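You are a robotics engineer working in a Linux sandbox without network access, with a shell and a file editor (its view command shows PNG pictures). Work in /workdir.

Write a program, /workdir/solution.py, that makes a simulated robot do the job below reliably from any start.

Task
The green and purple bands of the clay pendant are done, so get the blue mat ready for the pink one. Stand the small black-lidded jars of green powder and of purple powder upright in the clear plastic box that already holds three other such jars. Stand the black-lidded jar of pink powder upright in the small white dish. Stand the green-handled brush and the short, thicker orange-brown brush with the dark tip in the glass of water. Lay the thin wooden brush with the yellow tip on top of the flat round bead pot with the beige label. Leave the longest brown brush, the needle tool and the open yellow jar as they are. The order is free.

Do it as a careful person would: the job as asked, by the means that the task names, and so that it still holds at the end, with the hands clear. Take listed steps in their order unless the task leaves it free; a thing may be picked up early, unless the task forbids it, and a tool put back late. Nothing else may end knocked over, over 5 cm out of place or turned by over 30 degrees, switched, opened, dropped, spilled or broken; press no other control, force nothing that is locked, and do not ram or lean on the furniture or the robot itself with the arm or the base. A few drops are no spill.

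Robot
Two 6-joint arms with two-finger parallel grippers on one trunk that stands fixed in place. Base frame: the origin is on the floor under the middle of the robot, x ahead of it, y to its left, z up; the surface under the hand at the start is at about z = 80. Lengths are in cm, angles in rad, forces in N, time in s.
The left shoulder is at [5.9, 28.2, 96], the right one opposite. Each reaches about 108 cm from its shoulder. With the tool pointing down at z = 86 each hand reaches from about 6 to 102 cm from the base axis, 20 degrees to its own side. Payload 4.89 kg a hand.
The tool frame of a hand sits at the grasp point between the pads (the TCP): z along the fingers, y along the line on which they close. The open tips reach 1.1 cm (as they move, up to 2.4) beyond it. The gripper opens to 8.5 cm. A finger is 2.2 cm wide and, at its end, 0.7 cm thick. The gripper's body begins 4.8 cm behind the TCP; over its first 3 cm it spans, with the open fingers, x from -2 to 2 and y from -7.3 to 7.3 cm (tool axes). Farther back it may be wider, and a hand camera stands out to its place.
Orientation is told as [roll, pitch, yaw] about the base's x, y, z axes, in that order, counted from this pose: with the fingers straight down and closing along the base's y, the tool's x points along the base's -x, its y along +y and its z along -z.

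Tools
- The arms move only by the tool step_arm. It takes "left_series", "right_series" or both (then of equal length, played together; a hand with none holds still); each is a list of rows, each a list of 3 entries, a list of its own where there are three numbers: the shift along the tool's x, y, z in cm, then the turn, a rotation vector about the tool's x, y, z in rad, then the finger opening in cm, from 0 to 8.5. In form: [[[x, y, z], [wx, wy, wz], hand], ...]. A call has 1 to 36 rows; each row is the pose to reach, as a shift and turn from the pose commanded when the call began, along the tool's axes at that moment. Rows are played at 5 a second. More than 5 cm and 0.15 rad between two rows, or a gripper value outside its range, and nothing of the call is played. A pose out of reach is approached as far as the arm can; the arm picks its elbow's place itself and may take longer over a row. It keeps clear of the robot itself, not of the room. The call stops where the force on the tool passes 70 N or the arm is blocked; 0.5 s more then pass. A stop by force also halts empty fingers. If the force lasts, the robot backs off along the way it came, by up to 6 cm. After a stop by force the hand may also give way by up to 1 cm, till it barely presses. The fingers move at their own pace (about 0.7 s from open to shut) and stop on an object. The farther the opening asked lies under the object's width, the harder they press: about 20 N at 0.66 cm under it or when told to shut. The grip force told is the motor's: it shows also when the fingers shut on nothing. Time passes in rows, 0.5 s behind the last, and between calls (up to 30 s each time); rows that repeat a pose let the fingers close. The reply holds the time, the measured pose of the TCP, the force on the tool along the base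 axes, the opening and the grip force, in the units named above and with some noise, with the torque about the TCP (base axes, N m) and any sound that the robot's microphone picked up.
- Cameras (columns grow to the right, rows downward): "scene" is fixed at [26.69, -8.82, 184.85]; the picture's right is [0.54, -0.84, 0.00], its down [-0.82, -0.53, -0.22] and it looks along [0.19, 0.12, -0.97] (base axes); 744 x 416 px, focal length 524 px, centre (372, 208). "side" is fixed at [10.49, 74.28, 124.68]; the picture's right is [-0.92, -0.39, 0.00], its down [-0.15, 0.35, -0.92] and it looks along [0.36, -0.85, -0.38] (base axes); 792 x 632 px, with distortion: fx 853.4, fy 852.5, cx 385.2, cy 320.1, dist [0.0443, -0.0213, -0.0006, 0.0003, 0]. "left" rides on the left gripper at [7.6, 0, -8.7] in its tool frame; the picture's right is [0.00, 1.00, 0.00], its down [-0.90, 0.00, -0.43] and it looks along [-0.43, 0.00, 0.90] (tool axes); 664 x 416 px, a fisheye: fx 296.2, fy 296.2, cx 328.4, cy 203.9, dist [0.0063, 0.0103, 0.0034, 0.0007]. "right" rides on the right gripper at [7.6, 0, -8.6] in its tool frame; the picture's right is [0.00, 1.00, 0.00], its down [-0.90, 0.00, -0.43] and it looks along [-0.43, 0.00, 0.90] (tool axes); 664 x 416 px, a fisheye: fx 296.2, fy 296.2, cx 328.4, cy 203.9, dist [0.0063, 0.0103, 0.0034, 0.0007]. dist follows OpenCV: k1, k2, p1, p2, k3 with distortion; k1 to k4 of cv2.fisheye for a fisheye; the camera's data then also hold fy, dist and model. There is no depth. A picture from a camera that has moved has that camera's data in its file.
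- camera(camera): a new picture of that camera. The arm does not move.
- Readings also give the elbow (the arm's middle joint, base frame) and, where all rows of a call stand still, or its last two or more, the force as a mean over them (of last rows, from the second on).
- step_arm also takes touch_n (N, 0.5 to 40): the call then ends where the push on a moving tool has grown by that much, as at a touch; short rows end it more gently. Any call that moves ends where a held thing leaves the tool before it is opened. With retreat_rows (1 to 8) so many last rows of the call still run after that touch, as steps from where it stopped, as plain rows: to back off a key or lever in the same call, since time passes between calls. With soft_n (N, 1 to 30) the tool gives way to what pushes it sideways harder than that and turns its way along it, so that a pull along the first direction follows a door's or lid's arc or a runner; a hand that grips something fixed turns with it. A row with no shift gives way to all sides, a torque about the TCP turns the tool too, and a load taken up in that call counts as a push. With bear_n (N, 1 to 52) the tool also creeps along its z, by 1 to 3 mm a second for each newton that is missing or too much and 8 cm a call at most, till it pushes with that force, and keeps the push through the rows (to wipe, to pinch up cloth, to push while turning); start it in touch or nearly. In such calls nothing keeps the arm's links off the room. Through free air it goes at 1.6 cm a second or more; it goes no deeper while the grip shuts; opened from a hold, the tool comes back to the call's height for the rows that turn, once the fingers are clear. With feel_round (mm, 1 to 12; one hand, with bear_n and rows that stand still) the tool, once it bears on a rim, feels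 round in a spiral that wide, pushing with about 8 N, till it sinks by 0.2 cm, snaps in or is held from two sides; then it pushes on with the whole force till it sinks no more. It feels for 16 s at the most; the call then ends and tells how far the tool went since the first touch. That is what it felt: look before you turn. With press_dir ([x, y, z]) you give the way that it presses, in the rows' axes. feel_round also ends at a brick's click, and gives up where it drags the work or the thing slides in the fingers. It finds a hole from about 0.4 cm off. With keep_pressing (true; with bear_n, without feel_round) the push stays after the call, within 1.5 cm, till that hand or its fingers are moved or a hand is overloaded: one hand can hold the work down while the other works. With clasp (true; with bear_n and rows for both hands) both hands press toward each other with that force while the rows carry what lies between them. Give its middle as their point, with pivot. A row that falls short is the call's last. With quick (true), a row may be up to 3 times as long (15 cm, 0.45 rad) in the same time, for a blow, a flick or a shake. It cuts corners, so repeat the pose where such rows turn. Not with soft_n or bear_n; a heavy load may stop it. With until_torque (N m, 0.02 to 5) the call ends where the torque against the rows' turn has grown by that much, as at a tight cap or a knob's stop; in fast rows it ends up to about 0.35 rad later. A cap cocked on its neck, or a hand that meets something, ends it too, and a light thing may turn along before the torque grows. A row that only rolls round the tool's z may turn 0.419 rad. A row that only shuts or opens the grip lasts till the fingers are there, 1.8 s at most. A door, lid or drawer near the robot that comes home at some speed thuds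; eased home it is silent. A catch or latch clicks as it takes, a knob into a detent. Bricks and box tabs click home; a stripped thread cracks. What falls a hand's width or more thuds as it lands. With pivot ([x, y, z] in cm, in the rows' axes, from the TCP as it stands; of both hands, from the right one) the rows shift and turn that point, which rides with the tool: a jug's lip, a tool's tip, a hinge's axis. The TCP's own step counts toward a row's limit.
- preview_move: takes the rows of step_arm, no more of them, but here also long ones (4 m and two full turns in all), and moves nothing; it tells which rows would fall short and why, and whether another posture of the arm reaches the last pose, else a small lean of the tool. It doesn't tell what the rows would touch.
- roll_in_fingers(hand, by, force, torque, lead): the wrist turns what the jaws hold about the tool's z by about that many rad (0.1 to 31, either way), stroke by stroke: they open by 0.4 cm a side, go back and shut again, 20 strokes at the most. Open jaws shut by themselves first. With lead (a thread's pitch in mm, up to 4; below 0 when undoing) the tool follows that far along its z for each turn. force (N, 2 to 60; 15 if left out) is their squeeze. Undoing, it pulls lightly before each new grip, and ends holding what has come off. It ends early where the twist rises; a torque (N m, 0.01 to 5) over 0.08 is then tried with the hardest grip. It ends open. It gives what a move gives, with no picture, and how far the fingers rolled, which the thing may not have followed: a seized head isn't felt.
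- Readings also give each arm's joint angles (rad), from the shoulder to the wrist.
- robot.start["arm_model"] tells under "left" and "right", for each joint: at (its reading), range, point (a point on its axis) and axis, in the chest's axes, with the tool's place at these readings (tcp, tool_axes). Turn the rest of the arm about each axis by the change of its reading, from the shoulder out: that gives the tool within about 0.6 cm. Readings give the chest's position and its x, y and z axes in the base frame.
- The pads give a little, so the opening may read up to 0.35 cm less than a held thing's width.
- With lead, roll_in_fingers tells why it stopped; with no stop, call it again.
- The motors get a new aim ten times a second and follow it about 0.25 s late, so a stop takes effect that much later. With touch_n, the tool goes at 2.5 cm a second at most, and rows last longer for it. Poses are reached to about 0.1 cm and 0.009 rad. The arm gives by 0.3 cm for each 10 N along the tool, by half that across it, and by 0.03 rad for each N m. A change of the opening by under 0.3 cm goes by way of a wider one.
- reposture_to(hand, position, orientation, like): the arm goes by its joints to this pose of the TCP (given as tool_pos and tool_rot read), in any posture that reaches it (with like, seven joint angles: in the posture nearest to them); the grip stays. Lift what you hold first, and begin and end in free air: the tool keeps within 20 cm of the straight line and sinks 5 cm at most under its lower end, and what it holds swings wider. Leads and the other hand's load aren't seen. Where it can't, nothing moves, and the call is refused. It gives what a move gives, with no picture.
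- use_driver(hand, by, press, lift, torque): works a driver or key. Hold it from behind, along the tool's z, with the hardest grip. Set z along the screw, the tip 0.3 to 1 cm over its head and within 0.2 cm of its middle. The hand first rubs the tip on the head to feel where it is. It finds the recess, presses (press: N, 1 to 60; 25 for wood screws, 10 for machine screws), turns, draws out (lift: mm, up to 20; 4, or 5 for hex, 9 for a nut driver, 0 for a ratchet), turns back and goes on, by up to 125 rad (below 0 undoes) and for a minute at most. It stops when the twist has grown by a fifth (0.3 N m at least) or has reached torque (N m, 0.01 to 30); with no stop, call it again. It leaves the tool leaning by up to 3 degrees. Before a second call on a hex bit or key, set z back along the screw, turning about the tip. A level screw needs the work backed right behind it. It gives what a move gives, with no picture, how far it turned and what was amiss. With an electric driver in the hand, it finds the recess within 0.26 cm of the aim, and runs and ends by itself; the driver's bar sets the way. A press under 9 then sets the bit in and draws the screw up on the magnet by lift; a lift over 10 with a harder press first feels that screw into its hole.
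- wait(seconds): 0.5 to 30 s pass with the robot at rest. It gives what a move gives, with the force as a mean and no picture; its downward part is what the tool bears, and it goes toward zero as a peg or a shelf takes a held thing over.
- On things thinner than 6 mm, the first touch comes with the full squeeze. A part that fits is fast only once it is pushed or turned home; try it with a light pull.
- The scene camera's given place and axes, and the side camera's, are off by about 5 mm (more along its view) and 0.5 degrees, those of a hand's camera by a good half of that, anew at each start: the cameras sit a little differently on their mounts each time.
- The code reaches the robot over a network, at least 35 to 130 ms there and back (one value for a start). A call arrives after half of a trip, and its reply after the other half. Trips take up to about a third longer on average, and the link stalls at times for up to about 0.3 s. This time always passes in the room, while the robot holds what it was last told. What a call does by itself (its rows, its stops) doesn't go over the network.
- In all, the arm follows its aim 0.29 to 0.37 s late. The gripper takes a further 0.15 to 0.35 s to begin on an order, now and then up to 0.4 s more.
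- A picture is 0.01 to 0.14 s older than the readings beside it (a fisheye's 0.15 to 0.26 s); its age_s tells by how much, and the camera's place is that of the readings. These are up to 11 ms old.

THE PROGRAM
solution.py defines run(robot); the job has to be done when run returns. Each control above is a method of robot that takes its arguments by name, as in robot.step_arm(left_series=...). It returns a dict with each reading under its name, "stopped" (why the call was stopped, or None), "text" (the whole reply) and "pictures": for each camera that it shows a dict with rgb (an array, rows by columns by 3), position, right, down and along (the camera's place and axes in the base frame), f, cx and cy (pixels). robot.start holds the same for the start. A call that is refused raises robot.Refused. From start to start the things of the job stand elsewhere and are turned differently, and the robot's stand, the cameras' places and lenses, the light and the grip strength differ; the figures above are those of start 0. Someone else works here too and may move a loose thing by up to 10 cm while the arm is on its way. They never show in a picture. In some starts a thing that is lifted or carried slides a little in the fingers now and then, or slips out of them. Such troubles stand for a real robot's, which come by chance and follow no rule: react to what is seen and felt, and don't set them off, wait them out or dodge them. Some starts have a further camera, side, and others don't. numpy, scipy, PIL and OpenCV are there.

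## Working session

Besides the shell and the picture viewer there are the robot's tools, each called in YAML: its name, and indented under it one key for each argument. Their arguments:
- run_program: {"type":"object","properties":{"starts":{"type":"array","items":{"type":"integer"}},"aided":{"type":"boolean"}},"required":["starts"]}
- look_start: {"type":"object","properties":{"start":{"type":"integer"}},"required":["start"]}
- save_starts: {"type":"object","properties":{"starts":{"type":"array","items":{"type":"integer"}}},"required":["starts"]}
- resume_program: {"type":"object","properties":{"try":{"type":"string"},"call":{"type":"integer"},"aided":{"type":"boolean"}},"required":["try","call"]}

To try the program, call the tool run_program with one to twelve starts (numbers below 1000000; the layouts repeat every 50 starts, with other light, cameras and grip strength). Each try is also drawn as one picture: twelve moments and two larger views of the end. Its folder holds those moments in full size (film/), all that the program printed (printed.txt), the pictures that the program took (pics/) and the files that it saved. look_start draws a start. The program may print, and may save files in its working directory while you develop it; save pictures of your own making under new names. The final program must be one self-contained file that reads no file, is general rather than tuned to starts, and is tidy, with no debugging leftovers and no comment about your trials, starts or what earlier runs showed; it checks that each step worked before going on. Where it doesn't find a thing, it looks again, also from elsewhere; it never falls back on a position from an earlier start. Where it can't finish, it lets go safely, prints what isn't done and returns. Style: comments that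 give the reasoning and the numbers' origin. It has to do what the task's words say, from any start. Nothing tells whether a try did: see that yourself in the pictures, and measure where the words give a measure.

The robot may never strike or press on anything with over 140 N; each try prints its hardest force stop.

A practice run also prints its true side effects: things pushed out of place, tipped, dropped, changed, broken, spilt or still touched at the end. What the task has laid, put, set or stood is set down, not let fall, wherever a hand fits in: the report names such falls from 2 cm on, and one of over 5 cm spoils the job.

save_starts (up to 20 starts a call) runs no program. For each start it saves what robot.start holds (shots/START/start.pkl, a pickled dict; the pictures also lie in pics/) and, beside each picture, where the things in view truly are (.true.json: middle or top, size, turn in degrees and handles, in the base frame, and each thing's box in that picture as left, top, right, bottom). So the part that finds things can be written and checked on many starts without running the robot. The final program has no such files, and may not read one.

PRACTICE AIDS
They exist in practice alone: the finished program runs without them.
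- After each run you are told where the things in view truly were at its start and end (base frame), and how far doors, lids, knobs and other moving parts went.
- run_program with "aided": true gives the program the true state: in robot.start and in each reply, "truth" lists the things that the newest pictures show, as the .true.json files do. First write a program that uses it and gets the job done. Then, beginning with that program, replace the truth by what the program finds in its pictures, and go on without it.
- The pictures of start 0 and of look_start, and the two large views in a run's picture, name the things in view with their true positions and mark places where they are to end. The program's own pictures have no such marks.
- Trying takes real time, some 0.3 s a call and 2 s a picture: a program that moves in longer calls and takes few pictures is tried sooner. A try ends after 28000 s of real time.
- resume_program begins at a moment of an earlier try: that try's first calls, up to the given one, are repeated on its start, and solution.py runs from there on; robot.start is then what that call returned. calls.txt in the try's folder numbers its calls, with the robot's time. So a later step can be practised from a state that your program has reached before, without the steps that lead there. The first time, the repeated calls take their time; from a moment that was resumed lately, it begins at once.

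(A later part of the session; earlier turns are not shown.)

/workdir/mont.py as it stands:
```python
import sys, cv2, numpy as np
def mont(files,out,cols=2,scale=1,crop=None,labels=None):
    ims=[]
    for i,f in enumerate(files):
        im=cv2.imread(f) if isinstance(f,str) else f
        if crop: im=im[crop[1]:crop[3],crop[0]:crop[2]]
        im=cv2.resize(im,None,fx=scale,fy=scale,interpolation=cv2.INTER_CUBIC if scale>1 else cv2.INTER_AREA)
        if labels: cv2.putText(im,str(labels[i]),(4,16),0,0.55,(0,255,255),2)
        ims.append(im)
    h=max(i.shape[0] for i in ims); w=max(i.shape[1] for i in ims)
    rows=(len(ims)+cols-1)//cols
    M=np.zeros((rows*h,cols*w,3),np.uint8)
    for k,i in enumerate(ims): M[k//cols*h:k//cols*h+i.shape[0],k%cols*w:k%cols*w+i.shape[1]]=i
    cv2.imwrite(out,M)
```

```bash
cd /workdir; ls runs; for r in runs/00[5-8]*; do echo $r; grep -E "MOVED|left the tool|^\{|TRUTH (held|high|overglass|over |near)" $r/printed.txt | cut -c1-170; done
```

```text
003_start0
004_start0
005_start0
005_start1
005_start3
005_start7
runs/005_start0
   TRUTH held green mica jar green mica jar [60.1, -8.0, 85.4] 35.0 0
   TRUTH over goal green mica jar green mica jar [72.3, -26.4, 95.6] 9.0 0
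   TRUTH near goal green mica jar green mica jar [72.1, -26.6, 86.6] 9.0 0
{'name': 'green mica jar', 'centre': [72.3, -26.6, 81.8], 'size': [3.5, 3.5, 3.3], 'yaw': 9.0, 'tilt': 0, 'foot_top_z': [80.1, 83.5]}
   TRUTH over purple mica jar mixing dish [47.1, 25.3, 81.5] 11.0 0
   TRUTH near purple mica jar mixing dish [47.1, 25.3, 80.5] 11.0 None
   TRUTH near purple mica jar mixing dish [47.1, 25.3, 81.5] 11.0 0
   TRUTH held purple mica jar purple mica jar [55.1, 25.0, 85.4] 92.0 0
   TRUTH held purple mica jar mixing dish [47.1, 25.3, 80.5] 11.0 None
   TRUTH held purple mica jar mixing dish [47.1, 25.3, 81.5] 11.0 0
   TRUTH over goal purple mica jar purple mica jar [72.0, -21.3, 95.6] 156.0 0
   TRUTH over goal purple mica jar mixing dish [47.1, 25.3, 80.5] 11.0 None
   TRUTH near goal purple mica jar purple mica jar [71.9, -21.3, 86.7] 156.0 0
{'name': 'purple mica jar', 'centre': [71.9, -21.3, 81.8], 'size': [3.5, 3.5, 3.3], 'yaw': 156.0, 'tilt': 0, 'foot_top_z': [80.1, 83.5]}
   TRUTH over pink mica jar letter stamp [72.3, 8.6, 85.1] -139.0 90
   TRUTH over pink mica jar letter stamp [73.0, 9.2, 85.1] -139.0 90
   TRUTH held pink mica jar pink mica jar [60.5, 18.0, 85.4] 28.0 0
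   TRUTH over goal pink mica jar pink mica jar [47.1, 25.4, 95.5] 88.0 0
   TRUTH over goal pink mica jar mixing dish [47.1, 25.3, 81.5] 11.0 0
   TRUTH near goal pink mica jar pink mica jar [47.1, 25.3, 86.5] 88.0 0
   TRUTH near goal pink mica jar mixing dish [47.1, 25.3, 80.5] 11.0 None
   TRUTH near goal pink mica jar mixing dish [47.1, 25.3, 81.5] 11.0 0
{'name': 'pink mica jar', 'centre': [47.1, 25.3, 82.2], 'size': [3.5, 3.5, 3.3], 'yaw': 88.0, 'tilt': 0, 'foot_top_z': [80.5, 83.8]}
   TRUTH over short paint brush mixing dish [47.1, 25.3, 80.5] 11.0 None
   TRUTH held short paint brush short paint brush [44.1, 4.5, 83.8] -78.0 3
   TRUTH high short paint brush short paint brush [44.1, 4.6, 98.0] -79.0 4
   TRUTH high short paint brush brush water glass [44.3, -7.0, 83.9] -87.0 0
   TRUTH overglass short paint brush short paint brush [44.9, -3.7, 98.8] -109.0 65
{'name': 'short paint brush', 'centre': [44.9, -3.9, 88.7], 'size': [17.8, 0.7, 0.7], 'yaw': -110.0, 'tilt': 65, 'foot_top_z': [80.5, 96.9]}
{'name': 'short paint brush', 'centre': [45.2, -4.3, 87.8], 'size': [17.8, 0.7, 0.7], 'yaw': -113.0, 'tilt': 54, 'foot_top_z': [80.5, 95.2]}
   TRUTH held thin paint brush thin paint brush [47.4, 6.6, 83.9] -69.0 1
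   TRUTH high thin paint brush thin paint brush [47.3, 6.5, 97.8] -69.0 1
   TRUTH overglass thin paint brush thin paint brush [43.3, -4.0, 99.0] -60.0 62
{'name': 'thin paint brush', 'centre': [43.2, -4.3, 88.9], 'size': [18.3, 0.5, 0.5], 'yaw': -61.0, 'tilt': 53, 'foot_top_z': [81.4, 96.4]}
{'name': 'thin paint brush', 'centre': [41.9, -5.0, 88.1], 'size': [18.3, 0.5, 0.5], 'yaw': -48.0, 'tilt': 91, 'foot_top_z': [80.7, 95.4]}
   TRUTH held round paint brush round paint brush [41.3, 6.4, 83.8] 92.0 1
   TRUTH nearpot round paint brush [57.3, 1.9, 82.6] -175.0 1
{'name': 'round paint brush', 'centre': [57.3, 1.7, 81.8], 'size': [20.0, 0.6, 0.6], 'yaw': -175.0, 'tilt': 0, 'foot_top_z': [81.5, 82.2]}
runs/005_start1
   TRUTH held green mica jar green mica jar [65.0, -8.0, 85.5] 35.0 0
   TRUTH over goal green mica jar green mica jar [77.1, -26.5, 95.4] 9.0 0
   TRUTH near goal green mica jar green mica jar [77.2, -26.5, 86.4] 9.0 0
{'name': 'green mica jar', 'centre': [77.2, -26.5, 81.8], 'size': [3.5, 3.5, 3.3], 'yaw': 9.0, 'tilt': 0, 'foot_top_z': [80.1, 83.5]}
   TRUTH over purple mica jar mixing dish [51.2, 25.7, 81.5] -152.0 0
   TRUTH near purple mica jar mixing dish [51.2, 25.7, 80.5] -152.0 None
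   TRUTH near purple mica jar mixing dish [51.2, 25.7, 81.5] -152.0 0
   TRUTH held purple mica jar purple mica jar [60.3, 24.9, 85.5] 92.0 0
   TRUTH held purple mica jar mixing dish [51.2, 25.7, 80.5] -152.0 None
   TRUTH held purple mica jar mixing dish [51.2, 25.7, 81.5] -152.0 0
   TRUTH over goal purple mica jar purple mica jar [76.8, -21.4, 95.5] 168.0 0
   TRUTH over goal purple mica jar mixing dish [51.2, 25.7, 80.5] -152.0 None
   TRUTH near goal purple mica jar purple mica jar [76.8, -21.4, 86.5] 168.0 0
{'name': 'purple mica jar', 'centre': [76.8, -21.4, 81.8], 'size': [3.5, 3.5, 3.3], 'yaw': 168.0, 'tilt': 0, 'foot_top_z': [80.1, 83.5]}
   TRUTH over pink mica jar letter stamp [77.3, 8.6, 85.1] -139.0 90
   TRUTH over pink mica jar letter stamp [78.0, 9.2, 85.1] -139.0 90
   TRUTH held pink mica jar pink mica jar [65.5, 18.1, 85.5] 28.0 0
   TRUTH over goal pink mica jar pink mica jar [51.1, 25.7, 95.6] 88.0 1
   TRUTH over goal pink mica jar mixing dish [51.2, 25.7, 81.5] -152.0 0
   TRUTH near goal pink mica jar pink mica jar [51.1, 25.6, 86.6] 88.0 1
   TRUTH near goal pink mica jar mixing dish [51.2, 25.7, 80.5] -152.0 None
   TRUTH near goal pink mica jar mixing dish [51.2, 25.7, 81.5] -152.0 0
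{'name': 'pink mica jar', 'centre': [51.1, 25.3, 82.2], 'size': [3.5, 3.5, 3.3], 'yaw': 87.0, 'tilt': 0, 'foot_top_z': [80.5, 83.8]}
   TRUTH over short paint brush mixing dish [51.2, 25.7, 80.5] -151.0 None
   TRUTH held short paint brush short paint brush [49.2, 4.5, 83.8] -79.0 1
   TRUTH high short paint brush short paint brush [49.2, 4.6, 97.9] -79.0 1
   TRUTH high short paint brush brush water glass [49.3, -7.0, 83.9] -87.0 0
   TRUTH overglass short paint brush short paint brush [49.8, -3.7, 99.0] -109.0 62
{'name': 'short paint brush', 'centre': [49.9, -3.8, 88.6], 'size': [17.8, 0.7, 0.7], 'yaw': -109.0, 'tilt': 62, 'foot_top_z': [80.6, 96.6]}
{'name': 'short paint brush', 'centre': [50.1, -4.3, 87.8], 'size': [17.8, 0.7, 0.7], 'yaw': -108.0, 'tilt': 53, 'foot_top_z': [80.5, 95.1]}
   TRUTH held thin paint brush thin paint brush [52.4, 6.7, 83.8] -69.0 0
   TRUTH high thin paint brush thin paint brush [52.4, 6.7, 97.9] -69.0 0
   TRUTH overglass thin paint brush thin paint brush [48.1, -3.8, 99.0] -60.0 62
{'name': 'thin paint brush', 'centre': [48.1, -3.9, 90.8], 'size': [18.3, 0.5, 0.5], 'yaw': -60.0, 'tilt': 62, 'foot_top_z': [82.6, 99.0]}
{'name': 'thin paint brush', 'centre': [46.7, -5.5, 88.0], 'size': [18.3, 0.5, 0.5], 'yaw': -42.0, 'tilt': 78, 'foot_top_z': [80.5, 95.6]}
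   TRUTH held round paint brush round paint brush [46.2, 6.4, 83.8] 92.0 1
   TRUTH nearpot round paint brush [62.2, 1.5, 82.9] -175.0 1
{'name': 'round paint brush', 'centre': [62.2, 1.5, 81.8], 'size': [20.0, 0.6, 0.6], 'yaw': -175.0, 'tilt': 0, 'foot_top_z': [81.5, 82.2]}
runs/005_start3
   TRUTH held green mica jar green mica jar [60.0, -7.9, 85.4] 35.0 0
   TRUTH over goal green mica jar green mica jar [72.3, -26.5, 95.3] 9.0 0
   TRUTH near goal green mica jar green mica jar [72.4, -26.5, 86.4] 9.0 0
{'name': 'green mica jar', 'centre': [72.3, -26.4, 81.8], 'size': [3.5, 3.5, 3.3], 'yaw': 8.0, 'tilt': 0, 'foot_top_z': [80.1, 83.5]}
   TRUTH over purple mica jar mixing dish [42.9, 20.9, 81.5] -90.0 0
   TRUTH near purple mica jar mixing dish [42.9, 20.9, 80.5] -90.0 None
   TRUTH near purple mica jar mixing dish [42.9, 20.9, 81.5] -90.0 0
   TRUTH held purple mica jar purple mica jar [55.2, 25.0, 85.4] 92.0 0
   TRUTH held purple mica jar mixing dish [42.9, 20.9, 80.5] -90.0 None
   TRUTH held purple mica jar mixing dish [42.9, 20.9, 81.5] -90.0 0
   TRUTH over goal purple mica jar purple mica jar [71.8, -21.6, 95.4] 156.0 0
   TRUTH over goal purple mica jar mixing dish [42.9, 20.9, 80.5] -90.0 None
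   TRUTH near goal purple mica jar purple mica jar [71.9, -21.7, 86.5] 156.0 0
{'name': 'purple mica jar', 'centre': [71.8, -21.7, 81.8], 'size': [3.5, 3.5, 3.3], 'yaw': 156.0, 'tilt': 0, 'foot_top_z': [80.1, 83.5]}
   TRUTH over pink mica jar letter stamp [72.3, 8.6, 85.1] -139.0 90
   TRUTH over pink mica jar letter stamp [73.0, 9.2, 85.1] -139.0 90
   TRUTH held pink mica jar pink mica jar [60.5, 18.1, 85.5] 28.0 0
   TRUTH over goal pink mica jar pink mica jar [43.0, 20.9, 95.6] 88.0 0
   TRUTH over goal pink mica jar mixing dish [42.9, 20.9, 81.5] -90.0 0
   TRUTH near goal pink mica jar pink mica jar [42.9, 20.9, 86.8] 88.0 0
   TRUTH near goal pink mica jar mixing dish [42.9, 20.9, 80.5] -90.0 None
   TRUTH near goal pink mica jar mixing dish [42.9, 20.9, 81.5] -90.0 0
{'name': 'pink mica jar', 'centre': [43.0, 21.0, 82.3], 'size': [3.5, 3.5, 3.3], 'yaw': 86.0, 'tilt': 3, 'foot_top_z': [80.5, 84.0]}
   TRUTH over short paint brush mixing dish [42.9, 20.9, 80.5] -89.0 None
   TRUTH held short paint brush short paint brush [44.2, 4.7, 84.0] -79.0 1
   TRUTH high short paint brush short paint brush [44.1, 4.7, 97.8] -79.0 1
   TRUTH overglass short paint brush short paint brush [45.0, -3.6, 99.1] -110.0 62
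{'name': 'short paint brush', 'centre': [44.9, -3.7, 88.5], 'size': [17.8, 0.7, 0.7], 'yaw': -110.0, 'tilt': 62, 'foot_top_z': [80.5, 96.6]}
{'name': 'short paint brush', 'centre': [45.1, -4.2, 87.8], 'size': [17.8, 0.7, 0.7], 'yaw': -109.0, 'tilt': 53, 'foot_top_z': [80.5, 95.2]}
   TRUTH held thin paint brush thin paint brush [47.5, 6.8, 83.8] -69.0 2
   TRUTH high thin paint brush thin paint brush [47.3, 6.6, 98.0] -69.0 2
   TRUTH overglass thin paint brush thin paint brush [43.3, -3.8, 99.0] -60.0 62
{'name': 'thin paint brush', 'centre': [43.3, -3.8, 89.8], 'size': [18.3, 0.5, 0.5], 'yaw': -59.0, 'tilt': 62, 'foot_top_z': [81.6, 97.9]}
{'name': 'thin paint brush', 'centre': [42.8, -4.4, 87.9], 'size': [18.3, 0.5, 0.5], 'yaw': -58.0, 'tilt': 53, 'foot_top_z': [80.5, 95.3]}
   TRUTH held round paint brush round paint brush [41.2, 6.6, 83.8] 92.0 0
   TRUTH nearpot round paint brush [57.1, 1.6, 82.9] -175.0 0
{'name': 'round paint brush', 'centre': [57.1, 1.7, 81.8], 'size': [20.0, 0.6, 0.6], 'yaw': -175.0, 'tilt': 0, 'foot_top_z': [81.5, 82.2]}
runs/005_start7
   TRUTH held green mica jar green mica jar [54.9, -13.1, 85.5] 35.0 0
   TRUTH over goal green mica jar green mica jar [67.0, -31.4, 95.6] 9.0 0
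   TRUTH near goal green mica jar green mica jar [67.1, -31.4, 86.6] 19.0 0
{'name': 'green mica jar', 'centre': [67.2, -31.5, 81.8], 'size': [3.5, 3.5, 3.3], 'yaw': 19.0, 'tilt': 0, 'foot_top_z': [80.1, 83.5]}
   TRUTH over purple mica jar mixing dish [37.8, 16.0, 81.5] 178.0 0
   TRUTH near purple mica jar mixing dish [37.8, 16.0, 80.5] 178.0 None
   TRUTH near purple mica jar mixing dish [37.8, 16.0, 81.5] 178.0 0
   TRUTH held purple mica jar purple mica jar [50.4, 19.9, 85.3] 92.0 0
   TRUTH held purple mica jar mixing dish [37.8, 16.0, 80.5] 178.0 None
   TRUTH held purple mica jar mixing dish [37.8, 16.0, 81.5] 178.0 0
   TRUTH over goal purple mica jar purple mica jar [66.9, -26.4, 95.3] 156.0 0
   TRUTH over goal purple mica jar mixing dish [37.8, 16.0, 80.5] 178.0 None
   TRUTH near goal purple mica jar purple mica jar [66.8, -26.4, 86.4] 156.0 0
{'name': 'purple mica jar', 'centre': [66.9, -26.4, 81.8], 'size': [3.5, 3.5, 3.3], 'yaw': 156.0, 'tilt': 0, 'foot_top_z': [80.1, 83.5]}
   TRUTH over pink mica jar letter stamp [67.3, 3.6, 85.1] -139.0 90
   TRUTH over pink mica jar letter stamp [68.0, 4.2, 85.1] -139.0 90
   TRUTH held pink mica jar pink mica jar [55.5, 13.1, 85.6] 28.0 0
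   TRUTH over goal pink mica jar pink mica jar [37.7, 15.9, 95.5] 88.0 0
   TRUTH over goal pink mica jar mixing dish [37.8, 16.0, 81.5] 178.0 0
   TRUTH near goal pink mica jar pink mica jar [37.9, 15.9, 86.6] 88.0 0
   TRUTH near goal pink mica jar mixing dish [37.8, 16.0, 80.5] 178.0 None
   TRUTH near goal pink mica jar mixing dish [37.8, 16.0, 81.5] 178.0 0
{'name': 'pink mica jar', 'centre': [37.7, 15.8, 82.2], 'size': [3.5, 3.5, 3.3], 'yaw': 88.0, 'tilt': 2, 'foot_top_z': [80.5, 84.0]}
   TRUTH over short paint brush mixing dish [37.7, 15.9, 80.5] 179.0 None
   TRUTH held short paint brush short paint brush [39.2, 0.1, 80.4] -80.0 0
right t 141.9 cmd [ 38.7    2.05 100.  ] err [ 1.000e-02  2.000e-02 -1.399e+01] [ 0.002 -0.002  0.   ] w 0.02 35.7 F [-0.1, -0.7, -0.5] stopped in row 2 (right hand): the
['t: 141.9', 'stopped in row 2 (right hand): the held thing left the tool; the commanded pose is now the measured one']
   TRUTH overglass short paint brush brush water glass [39.3, -12.0, 83.9] -88.0 0
{'name': 'short paint brush', 'centre': [39.2, 0.1, 80.4], 'size': [17.8, 0.7, 0.7], 'yaw': -80.0, 'tilt': 0, 'foot_top_z': [80.0, 80.8]}
{'name': 'short paint brush', 'centre': [39.2, 0.1, 80.4], 'size': [17.8, 0.7, 0.7], 'yaw': -80.0, 'tilt': 0, 'foot_top_z': [80.0, 80.8]}
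   TRUTH over thin paint brush mixing dish [37.7, 15.9, 81.5] 179.0 0
   TRUTH near thin paint brush mixing dish [37.7, 16.0, 80.5] 179.0 None
{'name': 'thin paint brush', 'centre': [42.4, 1.7, 80.4], 'size': [18.3, 0.5, 0.5], 'yaw': -69.0, 'tilt': 0, 'foot_top_z': [80.0, 80.7]}
{'name': 'thin paint brush', 'centre': [42.4, 1.7, 80.4], 'size': [18.3, 0.5, 0.5], 'yaw': -69.0, 'tilt': 0, 'foot_top_z': [80.0, 80.7]}
   TRUTH held round paint brush round paint brush [36.2, 1.5, 83.8] 92.0 1
   TRUTH nearpot round paint brush [52.0, -3.5, 82.9] -175.0 0
{'name': 'round paint brush', 'centre': [52.1, -3.4, 81.8], 'size': [20.0, 0.6, 0.6], 'yaw': -175.0, 'tilt': 0, 'foot_top_z': [81.5, 82.2]}
```

```bash
cd /workdir; ls runs/005_start7; grep -E "^right" runs/005_start7/printed.txt | awk '$3>130 && $3<190' | cut -c7-135; cat > lg.py <<'E'
import pickle,cv2,numpy as np
from mont import mont
def load(r): return pickle.load(open(f'runs/{r}/log.pkl','rb'))
def bgr(e): return np.ascontiguousarray(e['pic']['rgb'][...,::-1])
def get(L,tag): return [e for e in L if e['tag']==tag]
E
python3 -c "
from lg import *
ims=[]
for r in (7,3,1):
    L=load(f'005_start{r}')
    ims+=[bgr(get(L,t)[0]) for t in ('near thin paint brush','obs overglass thin paint brush','obs inglass thin paint brush')]
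mont(ims,'v/a.png',3,0.85)"
```

```text
calls.txt
film
film.png
log.pkl
pics
printed.txt
solution.py
t 132.5 cmd [38.7   2.05 98.  ] err [-0.01  0.04 -0.03] [ 0.002  0.002 -0.002] w 1.57 0.0 F [0.2, 0.5, -0.1] None
t 134.9 cmd [38.7   2.05 84.  ] err [-0.1  -0.11 -0.09] [ 0.002  0.002 -0.002] w 1.57 0.1 F [0.6, 0.5, 0.7] None
t 136.1 cmd [38.7   2.05 83.  ] err [-0.08 -0.1  -0.03] [ 0.002  0.002 -0.002] w 1.57 0.1 F [-0.4, 0.0, 0.8] None
t 137.6 cmd [38.7   2.05 82.  ] err [-0.03 -0.01  0.55] [ 0.002  0.002 -0.002] w 1.57 0.0 F [-0.2, -0.7, 0.7] stopped in row 5 (r
t 139.7 cmd [38.67  2.04 82.5 ] err [0.03 0.01 0.04] [ 0.    -0.    -0.002] w 0.55 41.8 F [1.5, 0.5, 3.5] None
t 141.0 cmd [38.7   2.05 86.  ] err [-0.02  0.01  0.05] [0. 0. 0.] w 0.02 34.9 F [-0.1, -0.2, -0.1] None
t 141.9 cmd [ 38.7    2.05 100.  ] err [ 1.000e-02  2.000e-02 -1.399e+01] [ 0.002 -0.002  0.   ] w 0.02 35.7 F [-0.1, -0.7, -0.5]
t 145.3 cmd [ 39.7   -9.44 102.14] err [-0.08 -0.03  0.01] [-0.001 -0.    -0.003] w 0.02 35.4 F [0.2, -0.7, 0.2] None
t 151.8 cmd [ 39.7   -9.44 102.14] err [-0.07 -0.03 -0.01] [-0.001 -0.    -0.003] w 0.02 35.3 F [-0.4, 0.2, -0.5] None
t 156.5 cmd [39.7  -9.44 93.14] err [-0.02 -0.13  0.07] [-0.001 -0.    -0.003] w 0.02 36.1 F [0.4, 0.0, -0.4] None
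t 159.2 cmd [39.7  -9.44 91.14] err [-0.02 -0.03  0.03] [-0.001 -0.    -0.003] w 0.02 35.5 F [0.2, 0.3, 0.0] None
t 161.4 cmd [39.7  -9.44 91.14] err [-0.02 -0.03  0.03] [-0.001 -0.    -0.003] w 2.49 0.1 F [0.0, -0.3, 0.8] None
t 162.6 cmd [ 37.28 -16.08  94.9 ] err [ 1.54  4.22 -2.43] [-0.001  0.002 -0.003] w 2.49 0.1 F [0.5, 0.1, -0.3] None
t 170.7 cmd [ 37.28 -16.08 104.  ] err [ 1.47  4.27 -2.39] [-0.005  0.005 -0.004] w 2.49 0.1 F [-0.2, 0.8, 0.0] None
t 173.2 cmd [41.56  3.89 98.  ] err [ 1.62  4.36 -2.47] [-0.002  0.002  0.002] w 1.59 0.0 F [0.4, 0.2, 0.5] None
t 175.6 cmd [41.56  3.89 84.  ] err [ 1.63  4.49 -1.39] [-0.005  0.003  0.004] w 1.59 1.4 F [-1.3, -2.5, 25.3] None
t 176.8 cmd [41.56  3.89 83.  ] err [ 1.73  4.59 -0.41] [-0.007  0.007  0.004] w 1.7 2.4 F [-3.7, -0.9, 42.9] None
t 177.9 cmd [41.56  3.89 82.  ] err [1.77 4.64 0.63] [-0.009  0.007  0.004] w 1.59 0.0 F [-0.6, 0.5, 4.7] stopped in row 3 (right
t 184.2 cmd [43.33  8.53 82.58] err [0.04 0.02 0.03] [ 0.002 -0.002 -0.   ] w 0.0 0.9 F [-0.7, 0.7, 5.2] None
t 185.7 cmd [41.56  3.89 86.  ] err [ 0.15 -0.13 -0.11] [0.002 0.    0.   ] w 0.0 0.1 F [-0.2, 0.0, 0.5] None
t 187.9 cmd [ 41.56   3.89 100.  ] err [ 0.03  0.04 -0.04] [0.002 0.    0.   ] w 0.0 0.0 F [-0.3, 0.2, 0.5] None
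```

View /workdir/v/a.png

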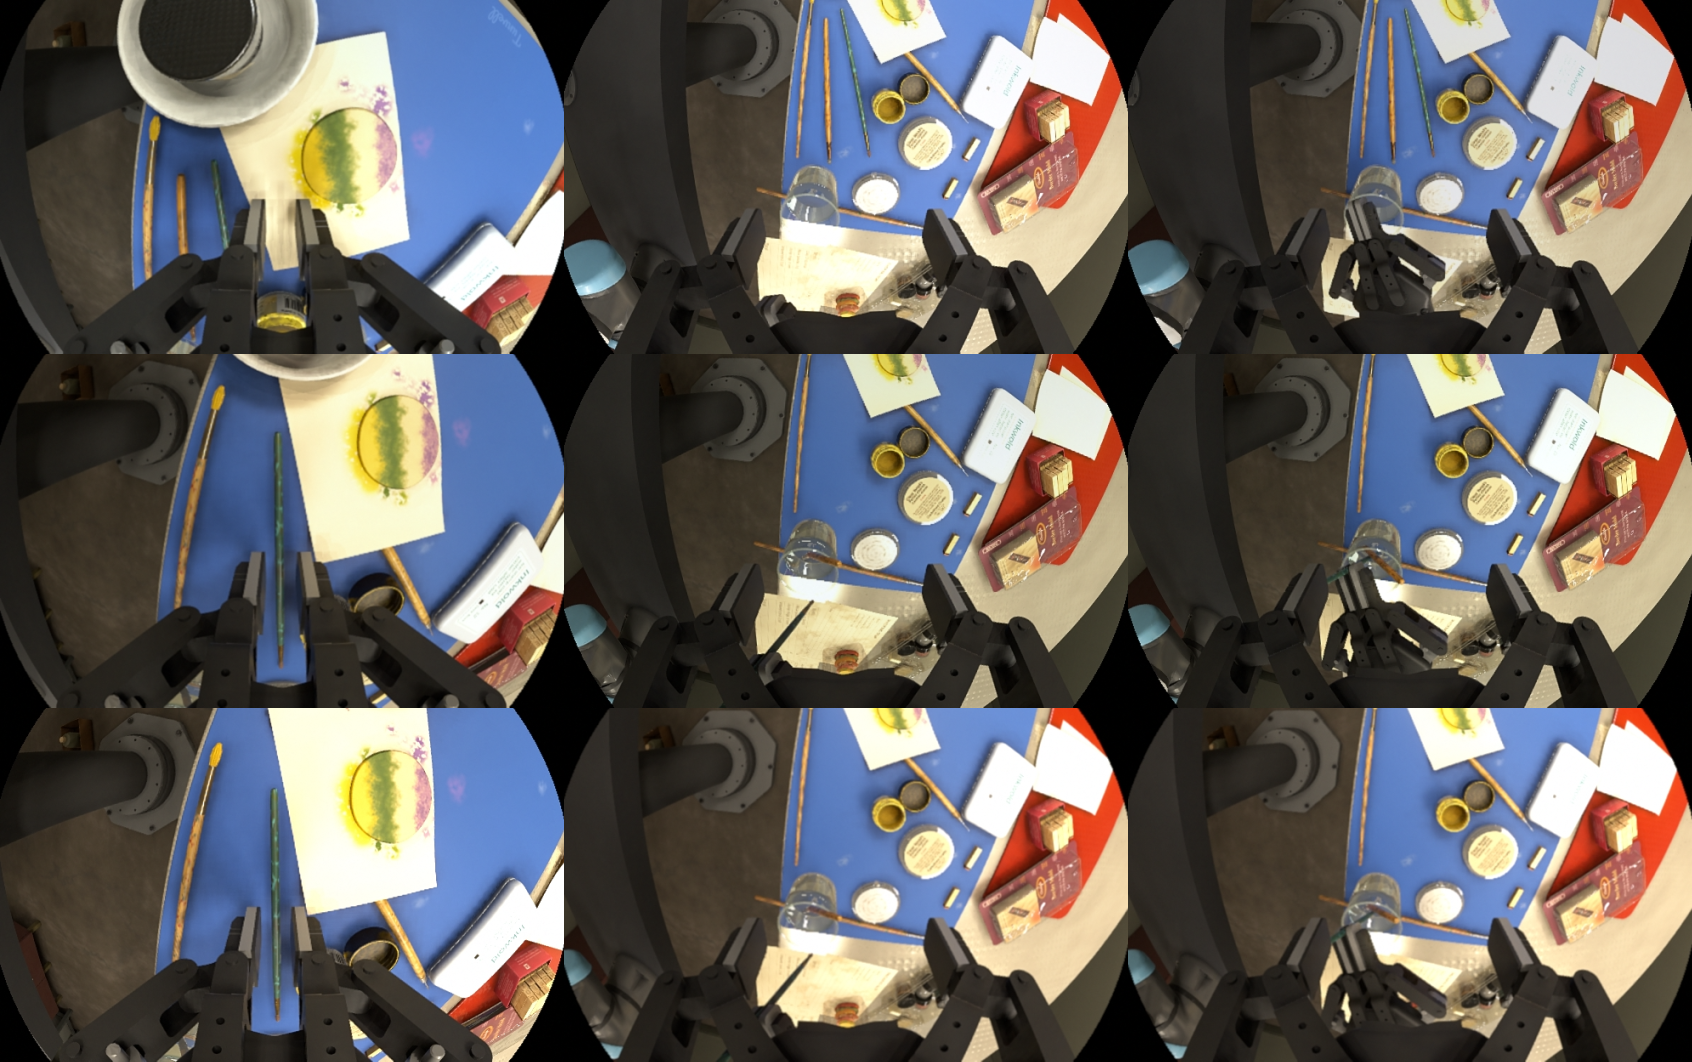

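```bash
cd /workdir; mkdir -p src; cat > src/10_geom.py <<'E'
import cv2
import numpy as np
from scipy import ndimage, optimize
from scipy.signal import fftconvolve
from scipy.spatial.transform import Rotation

# Lengths are in cm and headings in degrees, in the robot's base frame.

TOOL_DOWN = np.diag([-1.0, 1.0, -1.0])  # the tool's axes at roll = pitch = yaw = 0
LENS_IN_TOOL = np.array([7.6, 0.0, -8.6])  # the hand camera's place, from the data sheet
UP = np.array([0.0, 0.0, 1.0])
BENCH = 80.1


def heading(angle):
    """The level unit vector that points `angle` degrees left of straight ahead."""
    return np.array([np.cos(np.radians(angle)), np.sin(np.radians(angle)), 0.0])


def bearing(vector):
    return float(np.degrees(np.arctan2(vector[1], vector[0])))


def wrap(angle, period=360.0):
    return (angle + period / 2) % period - period / 2


def at(point, z):
    return np.array([point[0], point[1], z], float)


def apart(a, b):
    """Distance seen from above."""
    return float(np.hypot(a[0] - b[0], a[1] - b[1]))


def tool_axes(yaw, pitch=0.0):
    """Fingers down, the camera behind them as seen along `yaw`; pitch swings the tips back."""
    return Rotation.from_euler("yz", [pitch, yaw], degrees=True).as_matrix() @ TOOL_DOWN


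def tip_reach(opening):
    """How far the fingertips stand out beyond the TCP: 1.1 cm open, 2.4 cm shut, on an arc."""
    return 2.4 - 1.3 * (max(opening - 1.0, 0.0) / 7.5) ** 2
E
cat > src/20_view.py <<'E'
class Grid:
    """A level raster round `centre`: rows run along the base's x, columns along its y."""

    def __init__(self, centre, half, cell=0.1):
        count = np.ceil(np.broadcast_to(half, 2) / cell).astype(int)
        self.cell = cell
        self.origin = np.asarray(centre[:2], float) - count * cell
        self.shape = tuple(2 * count + 1)
        self.xy = np.stack(np.indices(self.shape), -1) * cell + self.origin

    def points(self, z):
        return np.dstack([self.xy, np.full(self.shape, z)])

    def place(self, index):
        return self.origin + np.asarray(index, float) * self.cell

    def sample(self, field, points, outside=0.0):
        index = (np.asarray(points)[..., :2] - self.origin) / self.cell
        return ndimage.map_coordinates(np.asarray(field, np.float32), np.moveaxis(index, -1, 0),
                                       order=1, cval=outside)


class View:
    """One picture with its camera; tells which colour it shows at any point of the room."""

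    def __init__(self, picture, opening=None, mount=None):
        self.rgb = picture["rgb"].astype(np.float32)
        self.fisheye = picture.get("model") == "fisheye"
        self.focal = np.array([picture["f"], picture.get("fy", picture["f"])])
        self.centre = np.array([picture["cx"], picture["cy"]])
        self.dist = np.asarray(picture.get("dist", np.zeros(5)), float)
        self.told_eye = np.asarray(picture["position"], float)
        self.told_axes = np.column_stack([picture[k] for k in ("right", "down", "along")])
        self.remount(np.zeros(6) if mount is None else mount)
        self.clear = np.ones(self.rgb.shape[:2], np.float32)
        if opening is not None:
            self.hide_gripper(opening)

    def remount(self, mount):
        """Applies the camera's offset on its mount: a shift and a turn, in its own axes."""
        self.eye = self.told_eye + self.told_axes @ mount[:3]
        self.axes = self.told_axes @ Rotation.from_rotvec(mount[3:]).as_matrix()

    def lens(self, local):
        """Pixels of points that are given in the camera's axes."""
        side, depth = local[..., :2], local[..., 2]
        radius = np.maximum(np.hypot(side[..., 0], side[..., 1]), 1e-6)
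        if self.fisheye:
            angle = np.arctan2(radius, depth)
            bent = angle * (1 + angle ** 2 * np.polyval(self.dist[::-1], angle ** 2))
        else:  # the tangential terms come to less than a pixel
            slope = np.minimum(radius / np.maximum(depth, 1e-3), 2.0)
            bent = slope * (1 + self.dist[0] * slope ** 2 + self.dist[1] * slope ** 4)
        return side * (bent / radius)[..., None] * self.focal + self.centre

    def project(self, points):
        return self.lens((np.asarray(points) - self.eye) @ self.axes)

    def local_rays(self, pixels):
        """Unit rays of a fisheye's pixels, in the camera's axes."""
        flat = (np.asarray(pixels, float) - self.centre) / self.focal
        bent = np.maximum(np.hypot(flat[..., 0], flat[..., 1]), 1e-9)
        angle = bent
        for _ in range(6):
            angle = bent / (1 + angle ** 2 * np.polyval(self.dist[::-1], angle ** 2))
        return np.concatenate([flat * (np.sin(angle) / bent)[..., None],
                               np.cos(angle)[..., None]], -1)

    def hide_gripper(self, opening):
        """Blanks the hand's own fingers, links and palm, and the dark rim of the fisheye."""
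        # The camera's axes in the tool frame, from the data sheet.
        camera = np.array([[0, 1, 0], [-0.903, 0, -0.43], [-0.43, 0, 0.903]]).T
        inner, tip = opening / 2 - 0.35, tip_reach(opening)
        # Each part is the hull of bars (half length along x, y, z), 3 mm larger than life.
        finger = [(1.4, inner, tip + 0.3), (1.4, inner + 1.5, tip + 0.3),
                  (1.4, inner, tip - 4.2), (1.6, inner + 2.4, tip - 4.2)]
        links = [(2.0, inner, tip - 3.6), (2.0, inner + 3.8, tip - 3.4),
                 (2.2, 6.2 + opening / 8, -5.2), (2.2, 7.0, -9.0), (2.2, 0.0, -8.0)]
        palm = [(2.2, -3.0, -5.0), (2.2, 3.0, -5.0), (3.8, -4.0, -9.0), (3.8, 4.0, -9.0)]
        for part in (finger, links, palm):
            for side in (-1, 1):
                corners = np.array([(end * x, side * y, z) for x, y, z in part for end in (-1, 1)])
                outline = self.lens((corners - LENS_IN_TOOL) @ camera)
                cv2.fillConvexPoly(self.clear, cv2.convexHull(outline.astype(np.int32)), 0.0)
        rows, columns = np.indices(self.clear.shape)
        self.clear[np.hypot(columns - self.centre[0], rows - self.centre[1]) > 1.08 * self.focal[0]] = 0

    def colours(self, points):
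        """The colours seen at an array of points, and whether each point is in view."""
        pixels = self.project(points).astype(np.float32)
        shape = pixels.shape[:-1]
        pixels = pixels.reshape(-1, shape[-1], 2)
        rgb = cv2.remap(self.rgb, pixels, None, cv2.INTER_LINEAR, borderMode=cv2.BORDER_REPLICATE)
        seen = cv2.remap(self.clear, pixels, None, cv2.INTER_LINEAR) > 0.99
        return rgb.reshape(*shape, 3), seen.reshape(shape)
E
cat > dev.py <<'E'
import glob,pickle,sys,time
for f in sorted(glob.glob('/workdir/src/[1-4]*.py')): exec(compile(open(f).read(),f,'exec'))
from mont import mont
from lg import load,get,bgr
def V(e,mount=None):
    c=e['cam']; return View(e['pic'],e['read'][c+'_width'] if c in('left','right') else None,mount)
def u8(rgb): return np.ascontiguousarray(np.clip(rgb,0,255).astype(np.uint8)[...,::-1])
def TP(e,n): t=e['truth'][n]; return np.array(t.get('centre',t.get('top')))
E
python3 -c "
from dev import *
L=load('005_start1'); ims=[]
for t in ('survey','near green mica jar','held green mica jar','held short paint brush'):
    v=V(get(L,t)[-1]); im=v.rgb*1.0; im[v.clear<1]=im[v.clear<1]*1.5+[0,50,0]; ims.append(u8(im))
mont(ims,'v/a.png',2,0.9)
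"
```

```text
Traceback (most recent call last):
  File "<string>", line 5, in <module>
    v=V(get(L,t)[-1]); im=v.rgb*1.0; im[v.clear<1]=im[v.clear<1]*1.5+[0,50,0]; ims.append(u8(im))
  File "/workdir/dev.py", line 6, in V
    c=e['cam']; return View(e['pic'],e['read'][c+'_width'] if c in('left','right') else None,mount)
                                     ~~~~~~~~~^^^^^^^^^^^^
KeyError: 'right_width'
```

View /workdir/v/a.png

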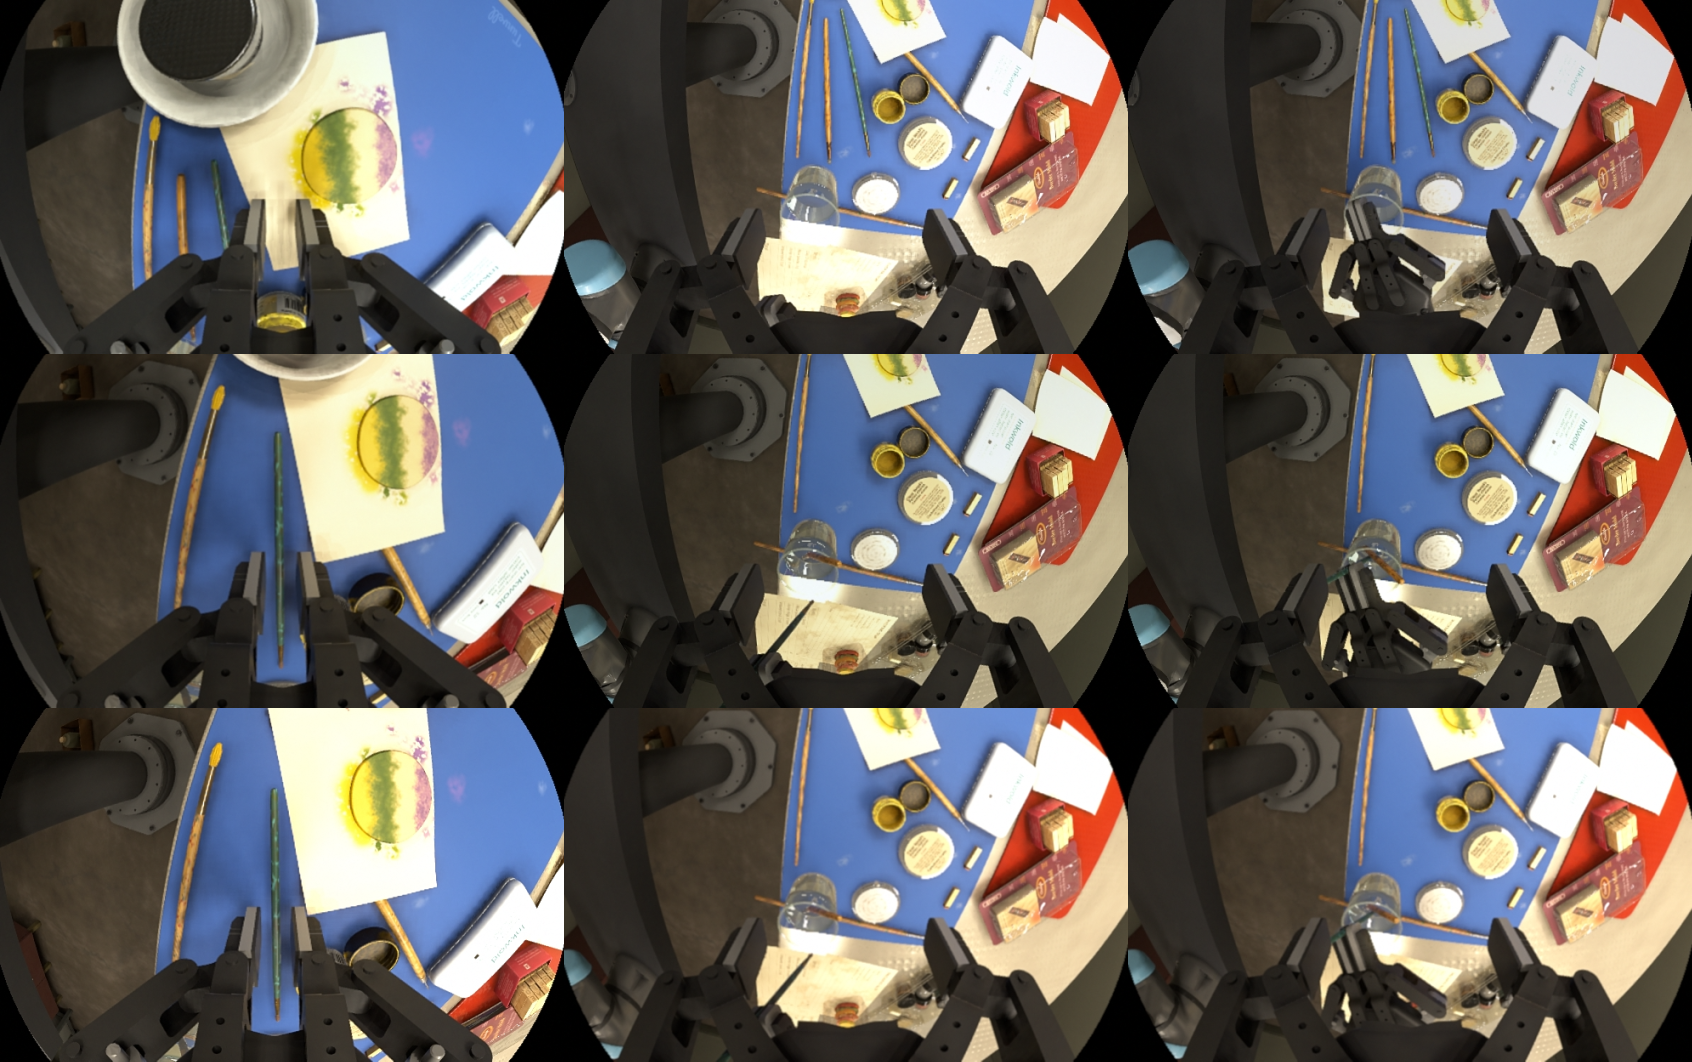

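```bash
cd /workdir; python3 - <<'E'
s=open('dev.py').read()
s=s.replace("""    c=e['cam']; return View(e['pic'],e['read'][c+'_width'] if c in('left','right') else None,mount)""",
"""    c=e['cam']; t=e['tag']
    if 'w' in e: w=e['w']
    elif c in('scene','side'): w=None
    elif c=='left' or t in('survey','box'): w=8.5
    elif 'jar' in t: w=3.6 if ('goal' in t or 'held' in t) else 4.4 if 'done' in t else 5.5
    else: w=1.6 if t.startswith(('over ','near ')) else 2 if t.startswith(('done','final')) else 0.5
    return View(e['pic'],w,mount)""")
open('dev.py','w').write(s)
E
rm v/a.png; python3 -c "
from dev import *
L=load('005_start1'); ims=[]
for t in ('survey','near green mica jar','held green mica jar','held short paint brush'):
    v=V(get(L,t)[-1]); im=v.rgb*1.0; im[v.clear<1]=im[v.clear<1]*1.5+[0,50,0]; ims.append(u8(im))
mont(ims,'v/a.png',2,0.9)
"
```

```text
(no output)
```

View /workdir/v/a.png

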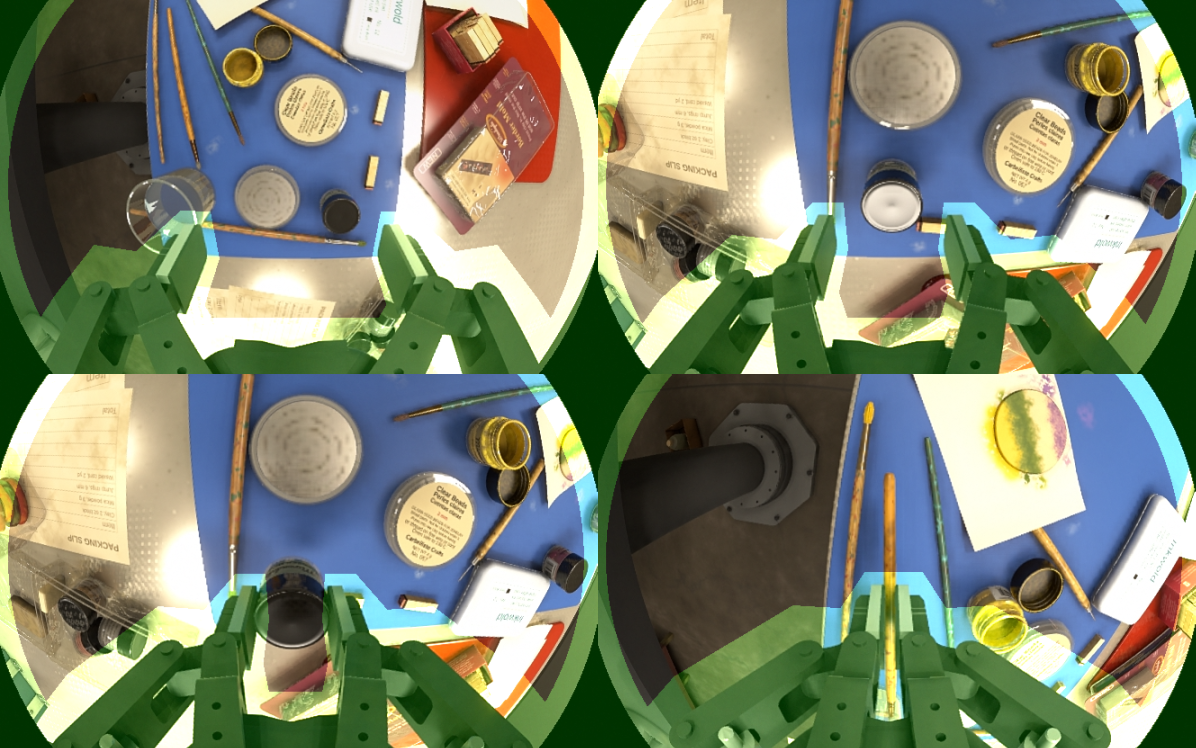

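```bash
cd /workdir; cat > src/25_calib.py <<'E'
def blur(field, sigma):
    return cv2.GaussianBlur(np.asarray(field, np.float32), (0, 0), sigma)


def shrink(mask, cells):
    return cv2.erode(mask.astype(np.uint8), np.ones((2 * cells + 1,) * 2, np.uint8),
                     borderValue=0) > 0


def calibrate(views, centre):
    """Finds how each hand camera sits on its mount (the data sheet allows 3 mm and 0.3 degrees).

    `views` maps a hand to its pictures of the mat from several sides. With the right mounts
    the two rays to any detail meet, and most details lie just above the bench.
    """
    grid, level = Grid(centre, 28), BENCH + 0.2
    plans = []
    for hand, pictures in views.items():
        for view in pictures:
            rgb, seen = view.colours(grid.points(level))
            grey = np.log(rgb[..., :2].mean(-1) + 20)
            detail = blur(grey, 0.8) - blur(grey, 5)
            detail /= np.sqrt(blur(detail ** 2, 8)) + 0.03
            plans.append((hand, view, np.clip(128 + 60 * detail, 0, 255).astype(np.uint8), seen))
    pairs = []
    for index, (hand_a, view_a, plan_a, seen_a) in enumerate(plans):
        for hand_b, view_b, plan_b, seen_b in plans[:index]:
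            start = cv2.goodFeaturesToTrack(plan_a, 150, 0.05, 8, blockSize=7,
                                            mask=shrink(seen_a & seen_b, 12).astype(np.uint8))
            if start is None:
                continue
            flow = dict(winSize=(15, 15), maxLevel=2)
            end, found, error = cv2.calcOpticalFlowPyrLK(plan_a, plan_b, start, None, **flow)
            back = cv2.calcOpticalFlowPyrLK(plan_b, plan_a, end, None, **flow)[0]
            good = ((found > 0) & (error < 18) & (np.linalg.norm(back - start, axis=2) < 0.5))[:, 0]
            ends = []
            for hand, view, cells in ((hand_a, view_a, start), (hand_b, view_b, end)):
                spots = np.column_stack([grid.place(cells[good, 0, ::-1]), np.full(good.sum(), level)])
                local = (spots - view.eye) @ view.axes
                ends.append((hand, view, local / np.linalg.norm(local, axis=1, keepdims=True)))
            pairs.append(ends)

    def residuals(values, tolerance):
        mounts = dict(zip(views, values.reshape(-1, 6)))
        for hand, view, _, _ in plans:
            view.remount(mounts[hand])
        misses = [np.zeros(0)]
        for (_, view_a, local_a), (_, view_b, local_b) in pairs:
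            ray_a, ray_b = local_a @ view_a.axes.T, local_b @ view_b.axes.T
            normal, base = np.cross(ray_a, ray_b), view_b.eye - view_a.eye
            area = np.linalg.norm(normal, axis=1) + 1e-6
            depth = np.sum(np.cross(base, ray_b) * normal, 1) / area ** 2
            height = view_a.eye[2] + depth * ray_a[:, 2] - level
            misses += [normal @ base / area / tolerance, height / (4 * tolerance)]
        misses = np.concatenate(misses)
        # A Cauchy loss leaves out false matches and tall things; the data sheet is the prior.
        return np.concatenate([np.sign(misses) * np.sqrt(np.log1p(misses ** 2)),
                               values / np.tile([0.3] * 3 + [0.005] * 3, len(views))])

    values = np.zeros(6 * len(views))
    for tolerance in (0.2, 0.05):
        values = optimize.least_squares(residuals, values, args=(tolerance,), x_scale="jac",
                                        max_nfev=20).x
    residuals(values, 1.0)
    return dict(zip(views, values.reshape(-1, 6)))
E
cat >> dev.py <<'E'
def survey(r):
    L=load(r); M=TP(L[0],'bead pot')+[-3.7,5.7,0]
    vs={'left':[V(e) for e in get(L,'lsurvey')],'right':[V(e) for e in get(L,'survey')]}
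    m=calibrate(vs,M)
    return L,M,vs,m
def fused(views,grid,z):
    c=[v.colours(grid.points(z)) for v in views]
    a=np.stack([np.where(s[...,None],r,np.nan) for r,s in c])
    import warnings
    with warnings.catch_warnings():
        warnings.simplefilter('ignore'); return np.nan_to_num(np.nanmedian(a,0))
E
python3 -c "
from dev import *
np.set_printoptions(precision=3,suppress=True)
ims=[]
for r in (0,1,3,7):
    t=time.time(); L,M,vs,m=survey(f'005_start{r}'); print(r,m,time.time()-t)
    if r in (0,7):
      g=Grid(M,(18,26),0.06)
      im=u8(fused(vs['left']+vs['right'],g,80.4))
      for n in ('thin','short','round'):
        t=L[0]['truth'][n+' paint brush']; c=np.array(t['centre']); u=heading(t['yaw'])*t['size'][0]/2
        for p in (c+u,c-u):
            i=(p[:2]-g.origin)/g.cell; cv2.circle(im,(int(round(i[1])),int(round(i[0]))),2,(0,0,255),-1)
      ims.append(im)
mont(ims,'v/a.png',2,1)
"
```

```text
0 {'left': array([ 0.007, -0.414,  0.848,  0.006, -0.001, -0.003]), 'right': array([-0.061, -0.138,  0.327, -0.001, -0.005, -0.003])} 9.268956184387207
1 {'left': array([-0.11 , -0.193,  0.557,  0.   ,  0.003, -0.001]), 'right': array([ 0.173, -0.256,  1.004,  0.005,  0.005, -0.001])} 9.450499057769775
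3 {'left': array([ 0.056, -0.164,  0.685,  0.003, -0.001, -0.003]), 'right': array([-0.023, -0.173,  1.382,  0.002, -0.003, -0.001])} 7.384210109710693
7 {'left': array([ 0.102, -0.22 ,  0.561, -0.001, -0.   , -0.003]), 'right': array([ 0.003, -0.3  ,  1.203, -0.002, -0.003,  0.003])} 9.782062768936157
```

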